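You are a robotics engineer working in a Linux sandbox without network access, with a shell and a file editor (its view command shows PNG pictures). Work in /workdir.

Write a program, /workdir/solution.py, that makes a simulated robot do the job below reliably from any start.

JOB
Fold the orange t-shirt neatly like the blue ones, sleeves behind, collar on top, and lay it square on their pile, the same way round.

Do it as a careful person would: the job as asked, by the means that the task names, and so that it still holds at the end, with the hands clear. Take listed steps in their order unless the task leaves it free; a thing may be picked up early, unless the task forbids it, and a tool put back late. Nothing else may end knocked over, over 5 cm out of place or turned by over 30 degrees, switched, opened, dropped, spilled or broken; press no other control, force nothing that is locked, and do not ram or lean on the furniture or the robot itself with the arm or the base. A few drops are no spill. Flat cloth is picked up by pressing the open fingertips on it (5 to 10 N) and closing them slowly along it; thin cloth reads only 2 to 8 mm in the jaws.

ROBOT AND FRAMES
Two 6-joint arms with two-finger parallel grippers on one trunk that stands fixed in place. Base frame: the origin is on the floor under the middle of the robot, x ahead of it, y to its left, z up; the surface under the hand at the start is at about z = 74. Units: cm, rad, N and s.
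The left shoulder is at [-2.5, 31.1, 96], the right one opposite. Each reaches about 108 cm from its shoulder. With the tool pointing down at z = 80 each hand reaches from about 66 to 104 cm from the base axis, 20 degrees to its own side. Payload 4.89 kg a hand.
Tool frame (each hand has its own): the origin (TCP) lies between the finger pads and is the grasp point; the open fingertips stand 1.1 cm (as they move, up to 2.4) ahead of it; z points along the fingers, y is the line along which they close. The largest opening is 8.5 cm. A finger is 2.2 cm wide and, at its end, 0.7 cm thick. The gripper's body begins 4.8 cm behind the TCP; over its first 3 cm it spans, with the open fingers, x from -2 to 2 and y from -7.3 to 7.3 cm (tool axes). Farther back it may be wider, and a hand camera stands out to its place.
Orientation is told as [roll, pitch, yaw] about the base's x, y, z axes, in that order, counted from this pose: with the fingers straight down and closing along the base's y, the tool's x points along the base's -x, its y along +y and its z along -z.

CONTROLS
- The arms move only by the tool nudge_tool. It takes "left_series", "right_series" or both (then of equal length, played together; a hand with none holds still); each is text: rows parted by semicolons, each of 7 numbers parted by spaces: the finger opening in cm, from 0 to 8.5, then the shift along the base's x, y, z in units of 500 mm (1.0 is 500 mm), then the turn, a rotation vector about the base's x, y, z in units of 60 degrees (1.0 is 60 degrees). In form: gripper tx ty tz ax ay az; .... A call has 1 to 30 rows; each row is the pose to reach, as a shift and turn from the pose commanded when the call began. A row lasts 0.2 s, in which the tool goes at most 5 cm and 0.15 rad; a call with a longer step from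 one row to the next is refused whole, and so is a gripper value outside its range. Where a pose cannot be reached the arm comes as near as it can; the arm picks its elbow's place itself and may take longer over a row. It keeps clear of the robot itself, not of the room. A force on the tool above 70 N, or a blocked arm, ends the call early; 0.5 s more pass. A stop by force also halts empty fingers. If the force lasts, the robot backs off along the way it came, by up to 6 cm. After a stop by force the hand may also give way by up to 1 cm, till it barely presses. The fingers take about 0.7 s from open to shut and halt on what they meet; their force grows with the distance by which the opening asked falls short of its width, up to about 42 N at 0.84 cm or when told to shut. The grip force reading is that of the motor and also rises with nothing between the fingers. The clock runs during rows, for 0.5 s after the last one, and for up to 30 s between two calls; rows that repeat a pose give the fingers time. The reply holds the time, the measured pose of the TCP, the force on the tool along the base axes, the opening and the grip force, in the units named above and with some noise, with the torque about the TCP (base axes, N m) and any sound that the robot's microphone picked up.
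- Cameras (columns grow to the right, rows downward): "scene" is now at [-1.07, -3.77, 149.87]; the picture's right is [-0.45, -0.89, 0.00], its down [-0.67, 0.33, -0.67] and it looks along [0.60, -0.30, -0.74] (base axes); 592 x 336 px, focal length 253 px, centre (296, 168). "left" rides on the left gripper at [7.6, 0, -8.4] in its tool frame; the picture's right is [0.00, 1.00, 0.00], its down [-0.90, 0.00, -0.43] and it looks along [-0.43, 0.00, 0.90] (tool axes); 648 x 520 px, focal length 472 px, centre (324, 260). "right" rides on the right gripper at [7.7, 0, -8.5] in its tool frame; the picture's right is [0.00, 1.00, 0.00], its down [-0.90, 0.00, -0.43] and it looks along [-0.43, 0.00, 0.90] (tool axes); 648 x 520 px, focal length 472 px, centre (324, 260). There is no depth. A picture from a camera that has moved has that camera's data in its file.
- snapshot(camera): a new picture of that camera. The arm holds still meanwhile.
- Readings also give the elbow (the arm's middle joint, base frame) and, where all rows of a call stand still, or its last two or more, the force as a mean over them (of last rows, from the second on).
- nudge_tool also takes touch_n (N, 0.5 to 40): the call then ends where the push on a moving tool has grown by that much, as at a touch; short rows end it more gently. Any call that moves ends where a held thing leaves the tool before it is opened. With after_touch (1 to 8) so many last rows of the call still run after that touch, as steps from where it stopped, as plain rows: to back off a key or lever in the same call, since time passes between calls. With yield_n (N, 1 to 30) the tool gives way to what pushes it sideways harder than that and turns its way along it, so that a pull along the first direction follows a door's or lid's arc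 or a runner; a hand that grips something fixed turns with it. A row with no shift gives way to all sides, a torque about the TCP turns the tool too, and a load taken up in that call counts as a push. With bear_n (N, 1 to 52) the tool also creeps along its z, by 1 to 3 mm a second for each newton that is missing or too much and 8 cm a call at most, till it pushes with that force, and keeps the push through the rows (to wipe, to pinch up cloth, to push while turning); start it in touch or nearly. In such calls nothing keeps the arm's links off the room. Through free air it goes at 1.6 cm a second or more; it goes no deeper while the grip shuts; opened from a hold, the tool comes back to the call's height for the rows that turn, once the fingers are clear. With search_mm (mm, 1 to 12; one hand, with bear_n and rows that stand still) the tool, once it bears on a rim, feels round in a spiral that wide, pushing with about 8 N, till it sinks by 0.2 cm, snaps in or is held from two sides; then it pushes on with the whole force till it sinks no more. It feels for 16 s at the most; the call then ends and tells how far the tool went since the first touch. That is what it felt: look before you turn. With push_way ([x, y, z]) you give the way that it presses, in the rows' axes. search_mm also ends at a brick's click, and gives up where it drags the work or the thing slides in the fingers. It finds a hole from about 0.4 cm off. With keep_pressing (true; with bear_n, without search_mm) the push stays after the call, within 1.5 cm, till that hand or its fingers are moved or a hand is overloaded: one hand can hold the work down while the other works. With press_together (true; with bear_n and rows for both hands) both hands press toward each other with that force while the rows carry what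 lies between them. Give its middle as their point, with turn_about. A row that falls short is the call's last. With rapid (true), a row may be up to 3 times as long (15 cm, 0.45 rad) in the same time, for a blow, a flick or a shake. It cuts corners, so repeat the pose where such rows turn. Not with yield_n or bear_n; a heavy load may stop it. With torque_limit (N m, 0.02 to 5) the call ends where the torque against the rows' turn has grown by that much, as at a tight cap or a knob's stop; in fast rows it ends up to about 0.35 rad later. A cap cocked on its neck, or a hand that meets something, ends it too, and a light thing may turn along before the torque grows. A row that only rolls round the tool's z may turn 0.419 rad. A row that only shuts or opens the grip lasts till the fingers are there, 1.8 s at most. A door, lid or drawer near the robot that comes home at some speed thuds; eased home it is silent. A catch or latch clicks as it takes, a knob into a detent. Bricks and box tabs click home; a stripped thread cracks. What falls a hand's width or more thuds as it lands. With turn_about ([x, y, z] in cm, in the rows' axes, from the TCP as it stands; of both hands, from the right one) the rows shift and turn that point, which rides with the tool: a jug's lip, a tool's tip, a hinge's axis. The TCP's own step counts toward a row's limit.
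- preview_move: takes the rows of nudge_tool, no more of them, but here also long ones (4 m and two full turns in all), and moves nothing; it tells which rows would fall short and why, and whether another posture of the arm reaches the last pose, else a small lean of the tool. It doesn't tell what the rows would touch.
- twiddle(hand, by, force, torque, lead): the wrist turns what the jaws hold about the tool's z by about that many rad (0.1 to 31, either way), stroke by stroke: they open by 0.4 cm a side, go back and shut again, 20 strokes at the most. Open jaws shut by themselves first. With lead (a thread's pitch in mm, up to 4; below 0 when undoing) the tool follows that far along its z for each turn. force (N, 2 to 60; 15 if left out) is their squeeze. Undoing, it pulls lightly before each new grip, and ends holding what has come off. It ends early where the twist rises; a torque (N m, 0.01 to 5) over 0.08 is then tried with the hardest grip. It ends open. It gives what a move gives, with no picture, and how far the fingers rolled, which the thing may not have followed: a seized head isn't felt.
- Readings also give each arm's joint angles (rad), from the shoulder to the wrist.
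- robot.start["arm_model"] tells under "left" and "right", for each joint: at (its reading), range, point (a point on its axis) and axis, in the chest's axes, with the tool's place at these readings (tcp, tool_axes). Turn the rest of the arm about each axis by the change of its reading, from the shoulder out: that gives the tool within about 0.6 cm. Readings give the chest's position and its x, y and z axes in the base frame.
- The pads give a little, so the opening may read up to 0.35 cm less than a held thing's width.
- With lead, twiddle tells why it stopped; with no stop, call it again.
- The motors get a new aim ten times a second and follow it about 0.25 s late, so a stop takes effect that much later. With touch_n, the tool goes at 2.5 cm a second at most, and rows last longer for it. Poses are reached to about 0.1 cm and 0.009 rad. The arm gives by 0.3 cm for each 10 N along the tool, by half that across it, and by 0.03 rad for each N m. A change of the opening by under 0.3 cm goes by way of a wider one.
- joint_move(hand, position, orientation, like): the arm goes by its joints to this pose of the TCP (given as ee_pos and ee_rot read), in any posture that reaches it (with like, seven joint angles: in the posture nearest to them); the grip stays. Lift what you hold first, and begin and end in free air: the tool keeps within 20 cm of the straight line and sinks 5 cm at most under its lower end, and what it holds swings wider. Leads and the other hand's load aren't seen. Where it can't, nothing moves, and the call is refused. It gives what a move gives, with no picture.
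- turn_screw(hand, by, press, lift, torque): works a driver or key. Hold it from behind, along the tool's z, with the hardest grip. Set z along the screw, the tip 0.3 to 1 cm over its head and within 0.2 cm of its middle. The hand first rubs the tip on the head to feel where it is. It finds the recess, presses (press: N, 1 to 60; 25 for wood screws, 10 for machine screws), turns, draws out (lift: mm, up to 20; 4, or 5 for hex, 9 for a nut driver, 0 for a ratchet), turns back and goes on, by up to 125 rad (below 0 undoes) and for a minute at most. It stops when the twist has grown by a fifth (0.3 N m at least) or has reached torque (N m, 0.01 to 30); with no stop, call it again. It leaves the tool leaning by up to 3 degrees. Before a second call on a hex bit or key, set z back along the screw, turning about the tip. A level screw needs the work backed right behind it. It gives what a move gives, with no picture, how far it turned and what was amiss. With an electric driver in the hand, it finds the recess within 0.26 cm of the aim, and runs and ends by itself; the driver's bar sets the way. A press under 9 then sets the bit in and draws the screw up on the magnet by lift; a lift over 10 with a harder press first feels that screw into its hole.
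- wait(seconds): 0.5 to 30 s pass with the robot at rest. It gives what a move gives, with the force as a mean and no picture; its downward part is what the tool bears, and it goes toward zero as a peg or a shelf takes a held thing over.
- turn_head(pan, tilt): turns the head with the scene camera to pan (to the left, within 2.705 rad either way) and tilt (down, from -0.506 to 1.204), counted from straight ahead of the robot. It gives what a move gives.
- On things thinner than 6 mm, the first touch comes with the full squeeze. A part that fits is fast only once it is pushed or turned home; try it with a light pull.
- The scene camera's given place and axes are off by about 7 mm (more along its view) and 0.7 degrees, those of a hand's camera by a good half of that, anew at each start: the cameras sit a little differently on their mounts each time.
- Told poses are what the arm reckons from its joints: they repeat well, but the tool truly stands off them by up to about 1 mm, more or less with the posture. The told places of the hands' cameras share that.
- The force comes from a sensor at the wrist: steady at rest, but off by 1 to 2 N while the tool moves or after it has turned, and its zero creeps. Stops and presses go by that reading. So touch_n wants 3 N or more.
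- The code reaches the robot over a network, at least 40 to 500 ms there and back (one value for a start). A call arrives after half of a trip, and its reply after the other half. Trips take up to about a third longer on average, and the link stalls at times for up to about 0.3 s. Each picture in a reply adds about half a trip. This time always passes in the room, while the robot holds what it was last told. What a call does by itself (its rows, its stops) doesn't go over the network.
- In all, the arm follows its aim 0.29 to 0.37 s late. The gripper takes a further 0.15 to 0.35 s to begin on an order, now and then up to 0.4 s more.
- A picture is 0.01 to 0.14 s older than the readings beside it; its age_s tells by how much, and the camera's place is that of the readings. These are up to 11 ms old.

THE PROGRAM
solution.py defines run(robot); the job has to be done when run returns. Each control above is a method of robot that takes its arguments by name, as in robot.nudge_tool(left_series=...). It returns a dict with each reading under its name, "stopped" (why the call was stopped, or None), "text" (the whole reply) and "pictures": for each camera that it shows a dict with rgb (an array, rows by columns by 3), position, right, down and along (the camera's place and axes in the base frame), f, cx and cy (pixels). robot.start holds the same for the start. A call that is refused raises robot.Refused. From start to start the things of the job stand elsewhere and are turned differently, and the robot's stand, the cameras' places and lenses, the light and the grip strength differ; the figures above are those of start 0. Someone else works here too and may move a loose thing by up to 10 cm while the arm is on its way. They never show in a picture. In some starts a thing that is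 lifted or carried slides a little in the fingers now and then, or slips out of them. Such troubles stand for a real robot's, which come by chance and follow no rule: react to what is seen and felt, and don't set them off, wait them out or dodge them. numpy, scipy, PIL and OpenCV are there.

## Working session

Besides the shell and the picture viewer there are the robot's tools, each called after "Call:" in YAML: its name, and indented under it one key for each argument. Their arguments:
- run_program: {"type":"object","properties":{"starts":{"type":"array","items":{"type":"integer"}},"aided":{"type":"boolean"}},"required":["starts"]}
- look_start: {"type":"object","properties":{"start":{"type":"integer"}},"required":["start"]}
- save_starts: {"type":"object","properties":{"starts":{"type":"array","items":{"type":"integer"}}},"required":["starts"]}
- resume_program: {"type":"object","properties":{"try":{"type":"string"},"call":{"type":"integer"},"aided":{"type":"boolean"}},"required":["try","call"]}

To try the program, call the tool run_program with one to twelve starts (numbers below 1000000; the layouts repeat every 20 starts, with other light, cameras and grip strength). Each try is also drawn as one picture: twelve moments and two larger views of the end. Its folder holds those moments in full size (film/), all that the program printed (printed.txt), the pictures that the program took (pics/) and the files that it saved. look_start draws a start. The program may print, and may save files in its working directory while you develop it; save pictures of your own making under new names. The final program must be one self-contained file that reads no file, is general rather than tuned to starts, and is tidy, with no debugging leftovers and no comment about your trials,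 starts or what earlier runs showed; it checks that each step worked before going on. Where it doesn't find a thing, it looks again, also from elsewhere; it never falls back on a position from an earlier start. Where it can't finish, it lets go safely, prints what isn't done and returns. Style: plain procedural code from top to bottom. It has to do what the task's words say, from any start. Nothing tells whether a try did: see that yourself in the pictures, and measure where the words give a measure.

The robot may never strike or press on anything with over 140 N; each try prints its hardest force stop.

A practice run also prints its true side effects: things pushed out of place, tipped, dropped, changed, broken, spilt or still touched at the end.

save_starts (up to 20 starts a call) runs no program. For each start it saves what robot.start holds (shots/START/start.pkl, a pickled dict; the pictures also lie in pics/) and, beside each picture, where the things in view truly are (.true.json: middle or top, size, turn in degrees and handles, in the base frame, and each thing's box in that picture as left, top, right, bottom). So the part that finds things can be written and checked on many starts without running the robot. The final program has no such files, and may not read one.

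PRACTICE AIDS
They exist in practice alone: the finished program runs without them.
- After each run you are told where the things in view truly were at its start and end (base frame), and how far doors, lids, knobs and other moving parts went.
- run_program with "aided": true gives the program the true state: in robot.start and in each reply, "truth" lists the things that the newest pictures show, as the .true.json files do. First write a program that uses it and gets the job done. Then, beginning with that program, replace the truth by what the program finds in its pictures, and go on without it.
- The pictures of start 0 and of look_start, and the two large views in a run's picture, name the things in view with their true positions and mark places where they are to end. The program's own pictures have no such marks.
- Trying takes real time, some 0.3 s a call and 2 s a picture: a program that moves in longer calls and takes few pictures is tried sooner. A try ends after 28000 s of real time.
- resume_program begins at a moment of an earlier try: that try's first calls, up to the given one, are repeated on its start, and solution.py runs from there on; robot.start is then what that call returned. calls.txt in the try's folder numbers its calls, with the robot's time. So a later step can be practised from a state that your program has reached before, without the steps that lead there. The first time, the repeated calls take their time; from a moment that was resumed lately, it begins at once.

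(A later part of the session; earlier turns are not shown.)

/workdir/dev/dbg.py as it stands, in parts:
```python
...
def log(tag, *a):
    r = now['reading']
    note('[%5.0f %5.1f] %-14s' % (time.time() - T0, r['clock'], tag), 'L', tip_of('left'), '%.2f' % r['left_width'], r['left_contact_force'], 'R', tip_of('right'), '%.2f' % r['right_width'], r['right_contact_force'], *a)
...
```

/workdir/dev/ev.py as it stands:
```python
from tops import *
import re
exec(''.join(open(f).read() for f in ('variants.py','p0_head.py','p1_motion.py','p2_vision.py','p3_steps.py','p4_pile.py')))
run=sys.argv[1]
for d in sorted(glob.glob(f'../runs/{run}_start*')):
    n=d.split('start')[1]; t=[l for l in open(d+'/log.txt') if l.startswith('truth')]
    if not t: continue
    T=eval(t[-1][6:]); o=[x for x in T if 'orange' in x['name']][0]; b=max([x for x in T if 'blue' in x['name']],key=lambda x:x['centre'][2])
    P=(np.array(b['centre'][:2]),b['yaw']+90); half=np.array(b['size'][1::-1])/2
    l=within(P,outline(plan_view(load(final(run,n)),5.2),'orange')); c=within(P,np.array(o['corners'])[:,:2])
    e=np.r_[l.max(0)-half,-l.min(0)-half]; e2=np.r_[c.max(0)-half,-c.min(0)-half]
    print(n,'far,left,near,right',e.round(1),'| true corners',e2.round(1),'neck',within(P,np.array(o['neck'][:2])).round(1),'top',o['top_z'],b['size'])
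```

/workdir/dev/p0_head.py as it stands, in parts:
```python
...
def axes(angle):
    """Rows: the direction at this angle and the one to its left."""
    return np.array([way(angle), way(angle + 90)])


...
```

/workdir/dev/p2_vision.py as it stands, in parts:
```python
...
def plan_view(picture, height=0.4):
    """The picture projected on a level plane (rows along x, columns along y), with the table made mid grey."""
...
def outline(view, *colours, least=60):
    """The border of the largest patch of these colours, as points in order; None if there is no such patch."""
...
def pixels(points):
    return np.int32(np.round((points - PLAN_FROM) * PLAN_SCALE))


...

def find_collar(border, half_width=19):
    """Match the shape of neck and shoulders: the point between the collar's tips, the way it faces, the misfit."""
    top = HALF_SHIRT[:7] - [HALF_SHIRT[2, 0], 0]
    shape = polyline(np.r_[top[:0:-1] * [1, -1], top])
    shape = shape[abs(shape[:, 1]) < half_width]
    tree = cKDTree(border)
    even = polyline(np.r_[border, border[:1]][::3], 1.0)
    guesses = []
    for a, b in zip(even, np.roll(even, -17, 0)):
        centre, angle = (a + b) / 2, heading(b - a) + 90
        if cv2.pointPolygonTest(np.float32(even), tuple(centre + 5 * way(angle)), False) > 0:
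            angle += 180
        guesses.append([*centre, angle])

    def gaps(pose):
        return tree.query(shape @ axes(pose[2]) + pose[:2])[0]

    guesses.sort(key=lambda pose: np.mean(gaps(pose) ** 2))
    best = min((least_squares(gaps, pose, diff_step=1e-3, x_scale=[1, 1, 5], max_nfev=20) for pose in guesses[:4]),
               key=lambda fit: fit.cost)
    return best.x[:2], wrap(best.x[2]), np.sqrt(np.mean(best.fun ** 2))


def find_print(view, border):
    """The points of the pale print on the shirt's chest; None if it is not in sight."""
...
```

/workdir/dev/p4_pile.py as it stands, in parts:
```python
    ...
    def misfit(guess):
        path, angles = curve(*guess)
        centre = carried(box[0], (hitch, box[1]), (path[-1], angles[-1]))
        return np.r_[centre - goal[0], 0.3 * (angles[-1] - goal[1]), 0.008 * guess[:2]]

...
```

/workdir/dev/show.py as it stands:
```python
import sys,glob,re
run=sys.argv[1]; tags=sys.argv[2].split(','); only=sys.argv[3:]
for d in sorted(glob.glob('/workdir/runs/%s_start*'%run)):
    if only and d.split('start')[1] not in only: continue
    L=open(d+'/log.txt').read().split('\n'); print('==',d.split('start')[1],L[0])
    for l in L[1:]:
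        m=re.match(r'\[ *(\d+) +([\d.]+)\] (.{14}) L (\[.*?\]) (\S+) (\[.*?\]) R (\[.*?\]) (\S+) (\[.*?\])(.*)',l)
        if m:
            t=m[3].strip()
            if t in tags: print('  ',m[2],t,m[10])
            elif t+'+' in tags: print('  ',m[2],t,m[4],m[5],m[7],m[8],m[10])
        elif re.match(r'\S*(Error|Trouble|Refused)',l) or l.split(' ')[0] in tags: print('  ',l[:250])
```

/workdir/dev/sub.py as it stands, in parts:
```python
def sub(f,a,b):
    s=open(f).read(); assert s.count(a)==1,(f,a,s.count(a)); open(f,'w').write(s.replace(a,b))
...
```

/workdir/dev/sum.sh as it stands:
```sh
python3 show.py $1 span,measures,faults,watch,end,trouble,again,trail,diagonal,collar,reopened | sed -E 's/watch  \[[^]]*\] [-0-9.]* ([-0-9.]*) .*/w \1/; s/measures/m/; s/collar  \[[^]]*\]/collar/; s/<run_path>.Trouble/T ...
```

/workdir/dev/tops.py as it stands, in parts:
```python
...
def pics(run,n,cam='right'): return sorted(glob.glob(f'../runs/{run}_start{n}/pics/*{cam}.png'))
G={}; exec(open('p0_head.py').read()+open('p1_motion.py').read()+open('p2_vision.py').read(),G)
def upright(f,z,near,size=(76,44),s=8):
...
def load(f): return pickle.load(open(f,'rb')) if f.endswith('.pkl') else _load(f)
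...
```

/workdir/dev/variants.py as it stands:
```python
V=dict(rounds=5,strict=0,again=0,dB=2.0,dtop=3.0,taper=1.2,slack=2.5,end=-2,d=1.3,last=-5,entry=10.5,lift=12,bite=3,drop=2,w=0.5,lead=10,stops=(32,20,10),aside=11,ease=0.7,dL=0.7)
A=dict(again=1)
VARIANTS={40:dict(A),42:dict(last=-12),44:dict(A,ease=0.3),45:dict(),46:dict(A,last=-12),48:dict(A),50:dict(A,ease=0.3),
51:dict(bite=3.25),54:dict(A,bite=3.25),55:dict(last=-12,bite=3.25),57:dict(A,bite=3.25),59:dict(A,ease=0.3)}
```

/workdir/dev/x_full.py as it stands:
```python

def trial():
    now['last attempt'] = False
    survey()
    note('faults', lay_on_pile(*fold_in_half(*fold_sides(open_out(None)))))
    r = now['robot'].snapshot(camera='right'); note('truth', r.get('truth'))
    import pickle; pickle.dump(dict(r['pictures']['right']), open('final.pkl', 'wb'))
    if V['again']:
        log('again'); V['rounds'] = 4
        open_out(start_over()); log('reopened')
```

View /tmp/a.png

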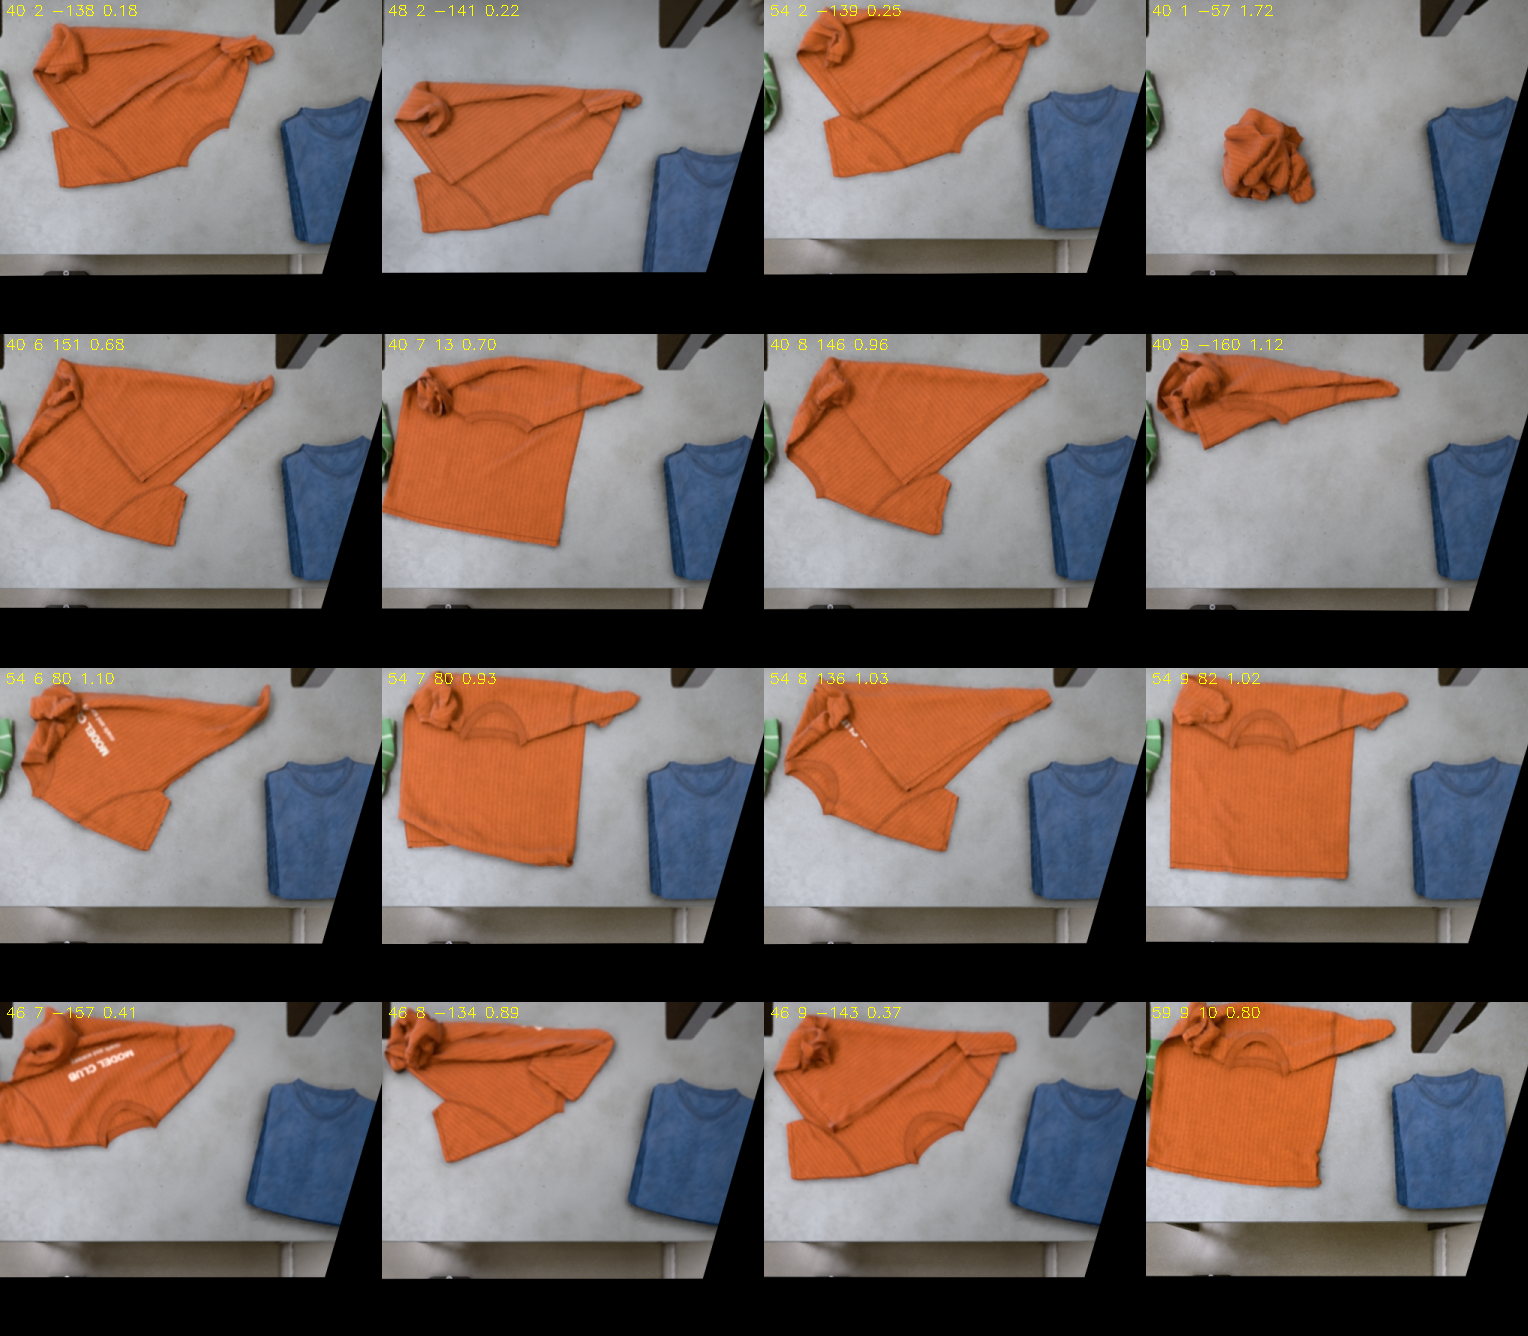

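```bash
cd /workdir/dev; mkdir -p old21; cp p?_*.py variants.py x_full.py old21/; python3 - <<'E'
import pickle,numpy as np
for n in (0,5,47):
    s=pickle.load(open('../shots/%d/start.pkl'%n,'rb'))
    print([k for k in s]); m=s['arm_model']['left']; print(m.keys() if hasattr(m,'keys') else type(m)); print(m['point'][:2] if 'point' in m else m, s['arm_model']['right']['point'][:2], s['chest position'])
E
cat sub.py
python3 - <<'E'
from sub import *
sub('p2_vision.py','''def find_collar(border, half_width=19):
    """Match the shape of neck and shoulders: the point between the collar's tips, the way it faces, the misfit."""''','''def find_collar(border, right=19, left=19):
    """Match the neck and so much of each shoulder: the point between the collar's tips, the way it faces, the misfit."""''')
sub('p2_vision.py','shape[abs(shape[:, 1]) < half_width]','shape[(-right < shape[:, 1]) & (shape[:, 1] < left)]')
E
cat > c7.py <<'E'
from tops import *
exec(''.join(open(f).read() for f in ('variants.py','p0_head.py','p1_motion.py','p2_vision.py')))
from scipy.ndimage import median_filter
def prof(view,collar):
    a,c=np.meshgrid(np.arange(4.4,12,0.2),np.arange(-3,3.1,0.2),indexing='ij')
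    pts=collar[0]+np.stack([-a+c**2/14,c],-1)@axes(collar[1]); p=pixels(pts); return np.log(view[p[...,0],p[...,1],0].mean(1))
def feat(p): return (np.minimum(p[:-6],p[6:])-p[3:-3]).max()
F=[]
for d in sorted(glob.glob('../runs/019_*')+glob.glob('../runs/02[01]_*')):
    P=[p for p in sorted(glob.glob(d+'/pics/*right.png')) if load(p)['position'][2]>150]
    for k in [2]+list(range(6,len(P))):
        v=plan_view(load(P[k])); b=outline(v,'orange'); C=[find_collar(b,*w) for w in ((19,19),(36,8),(8,36))]; c=min(C,key=lambda c:c[2])
        if k==2: F.append(round(float(feat(prof(v,c))),3))
        if k>2 or d[-1]=='0': print(d[-11:],k,[(round(c[1]),round(float(c[2]),2)) for c in C],'print',find_print(v,b) is not None,'%.3f'%feat(prof(v,c)))
print(F)
E
python3 c7.py
```

```text
['stopped', 'text', 'clock', 'left_ee_pos', 'left_ee_rot', 'left_contact_force', 'left_moment', 'left_width', 'left_grip_force', 'left_joint angles', 'left_elbow', 'right_ee_pos', 'right_ee_rot', 'right_contact_force', 'right_moment', 'right_width', 'right_grip_force', 'right_joint angles', 'right_elbow', 'chest position', 'chest axes', 'head pan, tilt', 'pictures', 'arm_model']
dict_keys(['at', 'range', 'point', 'axis', 'slides', 'tcp', 'tool_axes'])
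[[6.0, 42.0, 0.0], [-2.47, 31.11, 0.0]] [[6.0, -42.0, 0.0], [15.79, -32.28, 0.0]] [0.01, 0.0, 96.0]
['stopped', 'text', 'clock', 'left_ee_pos', 'left_ee_rot', 'left_contact_force', 'left_moment', 'left_width', 'left_grip_force', 'left_joint angles', 'left_elbow', 'right_ee_pos', 'right_ee_rot', 'right_contact_force', 'right_moment', 'right_width', 'right_grip_force', 'right_joint angles', 'right_elbow', 'chest position', 'chest axes', 'head pan, tilt', 'pictures', 'arm_model']
dict_keys(['at', 'range', 'point', 'axis', 'slides', 'tcp', 'tool_axes'])
[[6.0, 42.0, 0.0], [-0.92, 30.06, 0.0]] [[6.0, -42.0, 0.0], [13.61, -30.49, 0.0]] [-0.01, -0.01, 96.0]
['stopped', 'text', 'clock', 'left_ee_pos', 'left_ee_rot', 'left_contact_force', 'left_moment', 'left_width', 'left_grip_force', 'left_joint angles', 'left_elbow', 'right_ee_pos', 'right_ee_rot', 'right_contact_force', 'right_moment', 'right_width', 'right_grip_force', 'right_joint angles', 'right_elbow', 'chest position', 'chest axes', 'head pan, tilt', 'pictures', 'arm_model']
dict_keys(['at', 'range', 'point', 'axis', 'slides', 'tcp', 'tool_axes'])
[[6.0, 42.0, 0.0], [-0.3, 29.72, 0.0]] [[6.0, -42.0, 0.0], [12.7, -29.94, 0.0]] [-0.01, -0.01, 96.01]
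def sub(f,a,b):
    s=open(f).read(); assert s.count(a)==1,(f,a,s.count(a)); open(f,'w').write(s.replace(a,b))
def block(f,a,b,t):
    s=open(f).read(); i=s.index(a); j=s.index(b,i+1) if b else len(s); open(f,'w').write(s[:i]+t+s[j:])
019_start40 2 [(-145, 0.14), (-144, 0.2), (-166, 0.89)] print False 0.005
020_start40 2 [(-136, 0.14), (-137, 0.27), (-156, 0.93)] print False 0.005
021_start40 2 [(-138, 0.18), (-138, 0.24), (-158, 0.83)] print False 0.003
021_start40 6 [(151, 0.68), (171, 0.76), (131, 0.23)] print False 0.008
021_start40 7 [(13, 0.7), (30, 0.84), (-33, 0.95)] print False 0.126
021_start40 8 [(146, 0.96), (173, 1.0), (131, 0.35)] print False 0.005
021_start40 9 [(-160, 1.12), (19, 1.02), (167, 1.03)] print False -0.025
021_start44 6 [(-48, 1.24), (157, 1.35), (105, 1.38)] print True 0.183
021_start44 7 [(-131, 1.15), (22, 1.03), (-34, 1.0)] print False 0.013
021_start44 8 [(73, 0.95), (-101, 0.93), (-145, 0.88)] print True 0.062
021_start44 9 [(30, 1.13), (24, 0.54), (-31, 1.25)] print False 0.056
021_start46 6 [(-127, 1.06), (25, 0.8), (-162, 0.76)] print True 0.080
021_start46 7 [(-157, 0.41), (-154, 0.42), (-161, 0.24)] print True 0.059
021_start46 8 [(-134, 0.89), (-121, 0.56), (-173, 0.99)] print False 0.020
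021_start46 9 [(-143, 0.37), (-141, 0.28), (-164, 0.7)] print False 0.033
021_start48 6 [(133, 0.79), (160, 0.95), (114, 0.63)] print True 0.005
021_start48 7 [(66, 0.78), (99, 0.86), (-33, 0.94)] print False 0.005
021_start48 8 [(73, 1.11), (25, 1.12), (124, 0.79)] print True 0.016
021_start48 9 [(7, 0.94), (25, 0.85), (40, 0.95)] print False 0.001
021_start50 2 [(-142, 0.19), (-140, 0.21), (-163, 0.77)] print False 0.008
021_start50 6 [(-119, 1.1), (178, 1.38), (-33, 1.32)] print False 0.006
021_start50 7 [(50, 0.99), (23, 1.02), (-31, 1.24)] print False 0.059
021_start50 8 [(177, 1.0), (21, 1.19), (-32, 1.07)] print False 0.009
021_start50 9 [(-150, 0.99), (25, 0.72), (-31, 1.1)] print False 0.077
021_start54 6 [(80, 1.1), (169, 1.17), (125, 0.92)] print True 0.018
021_start54 7 [(80, 0.93), (109, 0.98), (60, 0.63)] print False 0.113
021_start54 8 [(136, 1.03), (172, 0.92), (132, 0.25)] print False 0.042
021_start54 9 [(82, 1.02), (-159, 1.31), (62, 1.05)] print False 0.013
021_start57 6 [(81, 1.45), (21, 1.13), (-34, 1.31)] print True 0.072
021_start57 7 [(8, 1.03), (22, 1.0), (26, 0.79)] print False 0.155
021_start57 8 [(-154, 1.21), (-114, 1.23), (-166, 0.88)] print False 0.015
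021_start57 9 [(77, 1.19), (21, 0.96), (-34, 1.28)] print True 0.016
021_start59 6 [(65, 1.22), (173, 0.97), (130, 0.57)] print True 0.005
021_start59 7 [(46, 1.26), (22, 0.82), (59, 0.72)] print False 0.055
021_start59 8 [(75, 0.99), (166, 1.1), (123, 0.74)] print True 0.008
021_start59 9 [(10, 0.8), (22, 0.96), (55, 0.38)] print False 0.039
[0.005, 0.004, 0.004, 0.003, 0.002, 0.005, 0.008, 0.003, 0.004, 0.009, 0.005, 0.004, 0.005, 0.004, 0.005, 0.003, 0.003, 0.003, 0.003, 0.002, 0.009, 0.005, 0.006, 0.003, 0.003, 0.004, 0.005, 0.004, 0.004, 0.003, 0.008, 0.006, 0.003, 0.005, 0.004, 0.002]
```

```bash
cd /workdir/dev; grep -h ^truth ../runs/021_start4[04]/log.txt | cut -c1-1500; python3 ev.py 021; bash sum.sh 021 | cut -c1-420
```

```text
truth [{'name': 'orange t-shirt', 'centre': [50.1, -90.4, 79.2], 'corners': [[35.2, -78.6, 81.1], [35.0, -103.9, 80.4], [66.6, -101.1, 79.4], [67.6, -78.1, 78.9]], 'top_z': 82.0, 'own_corners': [[63.0, -89.1, 79.1], [64.4, -94.1, 78.4], [57.5, -86.5, 79.0], [57.5, -97.7, 79.4]], 'lies_open': 0.26, 'neck': [68.6, -89.3, 78.1]}, {'name': 'rusty roadside barrier', 'centre': [65.5, 31.3, 75.2], 'size': [14.4, 3.6, 2.4], 'yaw': -86.0, 'tilt': 0, 'foot_top_z': [74.0, 76.4]}, {'name': 'folded blue t-shirt', 'centre': [51.5, -89.6, 76.9], 'size': [28.6, 37.2, 2.0], 'yaw': -82.0, 'tilt': 0, 'foot_top_z': [76.0, 77.9]}]
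truth [{'name': 'orange t-shirt', 'centre': [40.2, -81.6, 79.2], 'corners': [[24.5, -68.8, 80.5], [25.7, -95.9, 79.9], [57.8, -92.6, 78.9], [57.2, -67.2, 79.2]], 'top_z': 81.7, 'own_corners': [[51.6, -79.6, 78.6], [53.2, -84.7, 79.0], [47.0, -79.1, 79.0], [47.9, -86.8, 79.4]], 'lies_open': 0.28, 'neck': [59.2, -79.7, 78.1]}, {'name': 'rusty roadside barrier', 'centre': [55.5, 36.3, 75.2], 'size': [14.4, 3.6, 2.4], 'yaw': -86.0, 'tilt': 0, 'foot_top_z': [74.0, 76.4]}, {'name': 'green rag', 'centre': [57.7, 7.6, 76.1], 'corners': [[46.8, 8.7, 76.2], [49.3, 3.7, 75.9], [68.4, 3.9, 75.7], [69.2, 11.9, 75.2]], 'top_z': 81.1, 'own_corners': [[58.1, 13.7, 74.2], [49.5, 10.1, 74.2], [65.1, 9.7, 76.4], [67.9, 8.9, 74.1]], 'lies_open': 0.24}, {'name': 'folded blue t-shirt', 'centre': [41.9, -80.6, 76.9], 'size': [28.6, 37.2, 2.0], 'yaw': -80.0, 'tilt': 0, 'foot_top_z': [76.0, 77.9]}]
40 far,left,near,right [ 0.7 -0.6  0.1 -0.3] | true corners [-1.1 -1.1 -0.3 -0.8] neck [17.  -2.1] top 82.0 [28.6, 37.2, 2.0]
44 far,left,near,right [-0.2  0.5  1.6  0.3] | true corners [-1.2  0.3  0.   0.3] neck [17.2 -2.1] top 81.7 [28.6, 37.2, 2.0]
45 far,left,near,right [-0.3  0.   1.4 -0.1] | true corners [-1.5 -0.8  0.6 -1. ] neck [17.3 -1.5] top 81.8 [28.6, 37.2, 2.0]
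46 far,left,near,right [ 0.2 -0.9  0.3  0.5] | true corners [-0.1 -0.9 -0.6 -0.4] neck [18.5 -1.3] top 81.5 [28.6, 37.2, 2.0]
48 far,left,near,right [ 0.7 -0.1  0.9  0.6] | true corners [-1.  -0.9 -0.7 -0.6] neck [18.8 -0.7] top 81.4 [28.6, 37.2, 2.0]
50 far,left,near,right [ 1.5 -0.4 -0.1  1.4] | true corners [-0.4 -0.5 -0.9  0.3] neck [18.4 -1.8] top 81.6 [28.6, 37.2, 2.0]
51 far,left,near,right [ 0.1 -0.1 -1.   1.1] | true corners [-2.2 -0.3 -1.4  1.2] neck [17.3  2.1] top 81.6 [28.6, 37.2, 2.0]
54 far,left,near,right [ 2.  -0.2  0.5  1.4] | true corners [ 0.3 -0.6 -0.3  0.8] neck [18.9 -3.5] top 82.9 [28.6, 37.2, 2.0]
55 far,left,near,right [-0.4  1.2  0.8  0.8] | true corners [-2.6  0.2 -0.3 -1. ] neck [16.9 -2.8] top 81.9 [28.6, 37.2, 2.0]
57 far,left,near,right [-0.7 -0.4  0.2 -0.6] | true corners [-1.9 -1.5 -0.6 -0.7] neck [16.7 -2. ] top 81.6 [28.6, 37.2, 2.0]
59 far,left,near,right [-1.1  0.4  0.4 -0.1] | true corners [-2.5 -0.6 -1.  -2.1] neck [16.6 -2.8] top 81.6 [28.6, 37.2, 2.0]

== 40 40 {'again': 1}
 trail [2.0, -25.4] | diagonal 71.5 | collar -137.9 1.8 1854.9 False | span 6.1 | m 1.4 -1.7 1.8 -0.5 17.5 | m -0.5 -2.8 0.9 0.0 17.7 |F ['the folded width is off'] | w 0.7 | w -0.2 | w 1.3 | m 0.6 -2.3 0.7 -0.3 17.2 | end [-0.0, -0.7] -2.5 37.3 25.7 [0.6, -0.5, 0.7, -0.1] | m 0.3 -2.3 0.7 -0.3 17.1 | end [-0.1, -0.7] -2.9 36.9 25.6 [0.4, -0.5, 0.7, -0.0] |F ['the folded width is off'] | again | trail [0.3, -14.5] | 
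== 42 42 {'last': -12}
 trail [3.3, -20.7] | diagonal 72.9 | collar -138.6 1.7 1745.0 False | T: stopped in row 15 (left hand): the held thing left the tool; the commanded pose is now the measured one | trouble |
== 44 44 {'again': 1, 'ease': 0.3}
 trail [0.6, -15.5] | diagonal 75.5 | collar -143.0 2.2 1787.4 False | span 5.7 | m 1.0 -0.6 1.7 -0.3 17.4 | m 0.1 -1.3 1.4 -0.1 17.5 | w 1.2 | w 0.3 | w 1.5 | m 1.2 -0.9 1.5 -0.2 17.1 | end [-0.7, -0.5] -2.3 38.0 27.1 [0.1, 1.1, 1.6, 0.2] | m 1.2 -0.9 1.4 -0.2 17.2 | end [-0.7, -0.6] -2.4 38.0 27.1 [0.2, 1.1, 1.6, 0.4] |F [] | again | trail [-1.8, -35.3] | trouble stopped in row 16 (left hand): the held thing left t
== 45 45 {}
 trail [0.5, -25.9] | diagonal 69.8 | collar -140.9 2.3 1810.6 False | span 6.2 | m 1.4 -0.9 2.1 0.0 17.3 | m 0.4 -1.5 0.9 0.2 17.9 | w -1.7 | w -2.2 | w 0.6 | m 0.9 -1.5 0.8 0.0 17.3 | end [-0.5, -0.5] -2.2 37.6 26.4 [0.2, 0.1, 1.3, 0.2] | m 0.8 -1.4 0.8 0.1 17.3 | end [-0.5, -0.6] -2.3 37.5 26.5 [0.1, 0.0, 1.3, 0.3] |F [] |
== 46 46 {'again': 1, 'last': -12}
 trail [3.6, -21.1] | diagonal 71.6 | collar -142.4 1.8 1735.4 False | span 5.9 | m 1.1 -1.1 1.7 0.4 17.2 | m -0.1 -1.6 0.6 0.8 18.1 | w -2.5 | w -2.3 | w -0.0 | m 0.5 -1.1 0.4 0.1 17.6 | end [0.1, -0.2] -1.0 37.2 26.9 [0.5, -0.2, 0.4, -0.1] | m 0.3 -1.1 0.4 0.2 17.7 | end [0.3, -0.5] -2.6 37.0 26.9 [0.7, -0.1, 0.4, 0.3] |F [] | again | trail [1.0, -24.6] | diagonal 68.0 | collar 6.3 10.2 1466.4 True | trail [9.4, -2
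== 48 48 {'again': 1}
 trail [3.2, -17.0] | diagonal 73.3 | collar -141.2 2.2 1767.3 False | span 6.0 | m 1.1 -1.2 1.5 0.4 17.2 | m -0.0 -1.3 0.5 0.5 18.2 | w -1.9 | w -1.0 | w 0.3 | m 0.9 -1.0 0.3 0.0 18.2 | end [0.4, -0.1] -1.0 37.6 27.0 [0.9, -0.0, 0.2, -0.1] | m 0.8 -0.9 0.3 0.0 18.3 | end [0.3, -0.4] -2.2 37.5 27.1 [0.9, -0.0, 0.5, 0.3] |F [] | again | trail [-6.9, -25.3] | diagonal 66.9 | collar 132.6 7.9 1582.2 True | trail [5.8, -
== 50 50 {'again': 1, 'ease': 0.3}
 trail [4.9, -23.7] | diagonal 73.9 | collar -142.2 1.9 1836.5 False | span 6.2 | m 1.7 -0.5 1.9 0.5 17.7 | m -0.3 -1.0 0.5 1.0 18.2 | w -1.6 | w -1.4 | w 0.1 | m 0.5 -0.5 0.5 0.8 18.0 | end [0.2, -0.5] -3.5 37.4 27.5 [0.8, 0.6, 0.7, 0.6] | m 0.5 -0.5 0.5 0.8 18.1 | end [0.2, -0.6] -3.9 37.4 27.6 [0.9, 0.6, 0.8, 0.8] |F [] | again | trail [-6.3, -22.9] | diagonal 67.2 | collar -119.7 11.0 1374.7 False | trail [9.4, -
== 51 51 {'bite': 3.25}
 trail [-0.4, -27.7] | diagonal 68.2 | collar -141.3 1.6 1745.3 False | span 3.8 | m 1.0 -0.9 2.2 1.3 17.1 | m -1.3 0.0 1.6 2.3 17.3 | w -2.2 | w -4.3 | w 2.5 | m -0.8 -0.1 1.1 1.7 17.4 | end [0.2, -0.4] -0.7 35.8 27.8 [-0.1, 0.5, -0.5, 1.3] | m -0.9 -0.1 1.0 1.7 17.4 | end [0.2, -0.5] -1.3 35.6 27.7 [-0.1, 0.1, -0.4, 1.4] |F [] |
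== 54 54 {'again': 1, 'bite': 3.25}
 trail [7.0, -19.7] | diagonal 75.2 | collar -138.5 2.5 1956.7 False | span 6.3 | m 2.3 -1.8 3.3 -0.7 15.9 | m -0.2 -1.3 0.6 -0.4 17.6 | w -0.8 | w -2.5 | w 1.0 | m 1.3 -0.4 0.3 -0.6 17.9 | end [0.9, -0.6] -3.0 38.7 28.0 [1.8, 0.0, 0.3, 0.9] | m 1.2 -0.4 0.2 -0.5 17.8 | end [0.9, -0.6] -3.1 38.6 28.0 [1.7, 0.0, 0.3, 1.0] |F [] | again | trail [-0.1, -15.9] | diagonal 70.1 | collar 80.5 10.9 1610.3 True | trail [2.5, 
== 55 55 {'last': -12, 'bite': 3.25}
 trail [3.7, -16.6] | diagonal 74.4 | collar -141.5 2.6 1854.8 False | span 6.2 | m 2.2 -0.3 0.9 -1.8 17.2 | m -1.1 -0.2 0.8 -1.4 18.4 | w -4.2 | w -4.0 | w 1.7 | m 0.5 -0.0 1.3 -1.8 18.2 | end [-0.3, -0.3] -0.2 37.4 28.3 [0.0, 1.0, 0.6, 1.2] | m 0.3 -0.0 1.2 -1.7 18.1 | end [-0.2, -0.5] 0.1 37.2 28.3 [-0.0, 0.6, 0.3, 1.4] |F [] |
== 57 57 {'again': 1, 'bite': 3.25}
 trail [1.6, -21.4] | diagonal 74.0 | collar -137.5 2.0 1977.1 False | span 4.0 | m 0.7 -1.1 1.3 -1.3 17.5 | m -1.2 -1.7 0.8 -0.9 18.2 | w -1.9 | w -0.9 | w 0.9 | m 0.2 -1.4 0.5 -1.3 17.8 | end [-0.2, -0.0] 0.7 36.8 26.6 [-0.2, -0.2, 0.2, -0.2] | m 0.1 -1.4 0.5 -1.3 17.9 | end [-0.3, -0.1] 0.8 36.7 26.6 [-0.3, -0.2, 0.2, -0.2] |F [] | again | trail [-2.1, -14.1] | diagonal 69.7 | collar 80.6 14.5 1538.8 True | trail 
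== 59 59 {'again': 1, 'ease': 0.3}
 trail [4.4, -26.9] | diagonal 70.4 | collar -138.4 2.3 1889.5 False | span 6.5 | m 2.1 -1.1 2.1 -1.5 17.1 | m -1.5 -0.9 0.7 -0.6 17.9 | w -2.6 | w -3.8 | w 0.9 | m -0.3 -0.7 0.7 -1.0 17.8 | end [-0.4, -0.6] 0.0 36.0 27.1 [-0.5, -0.3, 0.3, 0.9] | m -0.6 -0.7 0.6 -1.0 17.6 | end [-0.2, -0.4] -1.7 35.8 27.1 [-0.4, 0.2, 0.2, 0.5] |F [] | again | trail [-2.4, -16.9] | diagonal 69.2 | collar 64.7 12.2 1848.1 True | trail 
```

```bash
cd /workdir/dev; for d in ../runs/02[01]_start*; do echo -n "$(basename $d): "; grep -B1 tried $d/log.txt | sed -E 's/^\[[^]]*\] ([a-z]+) +L (\[[^]]*\]) ([0-9.]+) (\[[^]]*\]) R.*/\1 \2 \3 \4/' | tr '\n' '|'; echo; done; for n in 42 44 48 49; do grep pinch ../runs/019_start$n/log.txt | sed -n 3p | cut -c1-120; done
```

```text
020_start40: pinch [54.8, -42.7, 74.5] 0.51 [-1.2, -3.2, 8.8]|tried [55.5, -41.8, 77.4] 0.51 [0.3, 0.2, -0.4]|
020_start42: pinch [58.4, -42.2, 74.5] 0.00 [-0.5, -1.8, 9.4]|tried [59.1, -41.3, 77.4] 0.00 [-0.5, 0.8, -0.2]|pinch [58.8, -41.0, 74.5] 0.20 [0.1, -1.3, 7.5]|tried [59.4, -40.2, 77.5] 0.20 [0.5, -0.1, -0.1]|
020_start44: pinch [45.7, -36.3, 74.4] 0.53 [-1.3, -2.3, 7.5]|tried [46.4, -35.5, 77.4] 0.25 [-0.2, 0.4, -0.9]|
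020_start45: pinch [54.7, -29.4, 74.3] 0.40 [0.2, -1.9, 6.3]|tried [55.4, -28.6, 77.3] 0.25 [0.7, 0.3, -0.4]|
020_start46: pinch [60.1, -36.9, 74.4] 0.27 [-0.5, -1.3, 8.4]|tried [60.9, -35.9, 77.3] 0.27 [0.1, 1.0, -0.2]|
020_start47: pinch [57.1, -32.9, 74.3] 0.64 [-0.6, -2.2, 9.3]|tried [57.8, -32.1, 77.2] 0.35 [0.2, -0.1, -0.8]|
020_start48: pinch [42.7, -38.5, 74.2] 0.35 [-1.0, -2.6, 9.1]|tried [43.3, -37.6, 77.4] 0.19 [-0.2, -0.7, -1.0]|
020_start49: pinch [49.6, -53.8, 74.7] 0.36 [-1.0, -2.1, 9.1]|tried [50.4, -52.9, 77.5] 0.36 [0.0, 0.4, -0.3]|
020_start51: pinch [54.6, -42.3, 74.6] 0.68 [1.4, -4.0, 8.2]|tried [55.4, -41.5, 77.6] 0.30 [-0.7, 0.3, 0.1]|
020_start53: pinch [65.7, -31.9, 74.4] 0.39 [1.5, -2.2, 8.0]|tried [66.3, -31.1, 77.5] 0.37 [-0.8, 0.0, 0.4]|
020_start55: pinch [55.8, -45.1, 74.6] 0.20 [0.7, -2.3, 12.8]|tried [56.5, -44.2, 77.2] 0.20 [0.4, 0.3, -0.6]|
020_start56: pinch [51.6, -37.9, 74.3] 0.67 [0.0, -2.5, 6.6]|tried [52.2, -37.1, 77.4] 0.59 [0.0, 0.6, -0.7]|
021_start40: pinch [56.5, -42.2, 74.5] 0.33 [0.1, -1.9, 6.9]|tried [57.1, -41.4, 77.4] 0.27 [0.6, 0.1, -0.1]|
021_start42: pinch [58.8, -43.1, 74.6] 0.14 [-0.7, -2.6, 9.7]|tried [59.5, -42.2, 77.4] 0.14 [1.2, 0.6, -0.7]|
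021_start44: pinch [44.8, -37.7, 74.3] 0.33 [-1.2, -1.2, 8.2]|tried [45.4, -36.8, 77.4] 0.28 [0.0, -0.3, -0.6]|
021_start45: pinch [54.5, -28.4, 74.3] 0.44 [0.3, -2.0, 7.7]|tried [55.1, -27.5, 77.4] 0.25 [0.4, 0.5, -0.8]|
021_start46: pinch [59.8, -35.0, 74.3] 0.27 [0.2, -1.8, 8.4]|tried [60.5, -34.3, 77.3] 0.23 [0.5, 1.3, 0.2]|
021_start48: pinch [43.6, -36.7, 74.2] 0.29 [-1.0, -2.0, 6.7]|tried [44.2, -35.8, 77.4] 0.26 [0.2, 0.9, 0.0]|
021_start50: pinch [51.2, -43.2, 74.4] 0.24 [-0.1, -2.4, 10.4]|tried [51.9, -42.3, 77.3] 0.24 [0.3, -0.3, -0.2]|
021_start51: pinch [53.1, -42.0, 74.6] 0.61 [0.5, -2.9, 7.9]|tried [53.8, -41.2, 77.6] 0.34 [0.4, -0.5, -0.3]|
021_start54: pinch [60.6, -45.1, 74.4] 0.25 [-0.4, -2.4, 16.3]|tried [61.3, -44.1, 76.7] 0.21 [0.0, 0.3, -0.5]|
021_start55: pinch [55.4, -47.6, 74.5] 0.20 [1.2, -1.4, 12.7]|tried [56.1, -46.6, 77.1] 0.20 [0.2, -0.3, -0.4]|
021_start57: pinch [48.4, -38.5, 74.2] 0.23 [0.3, -1.5, 7.3]|tried [49.1, -37.7, 77.3] 0.23 [0.1, -0.1, -0.8]|
021_start59: pinch [61.5, -39.3, 74.5] 0.23 [0.8, -0.9, 9.5]|tried [62.1, -38.6, 77.5] 0.23 [0.4, -0.1, -0.1]|
[  835  67.5] pinch          L [58.4, -45.3, 74.7] 0.14 [-1.5, -1.8, 9.2] R [81.3, -65.6, 74.1] 0.31 [-1.0, 1.2, 8.6] 1.
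[  802  69.9] pinch          L [45.0, -37.9, 74.3] 0.20 [0.0, -1.3, 8.3] R [67.3, -59.9, 74.2] 0.35 [-0.3, -4.8, 7.4] 0.
[  854  65.0] pinch          L [43.6, -40.0, 74.2] 0.29 [-1.3, -1.9, 9.6] R [66.8, -61.2, 74.3] 0.38 [-0.1, -2.1, 8.2] 1
[  814  68.8] pinch          L [53.8, -54.7, 74.7] 4.00 [-0.6, 0.9, 0.2] R [76.6, -75.4, 74.0] 4.03 [-0.3, 1.0, 7.4] 0.2
```

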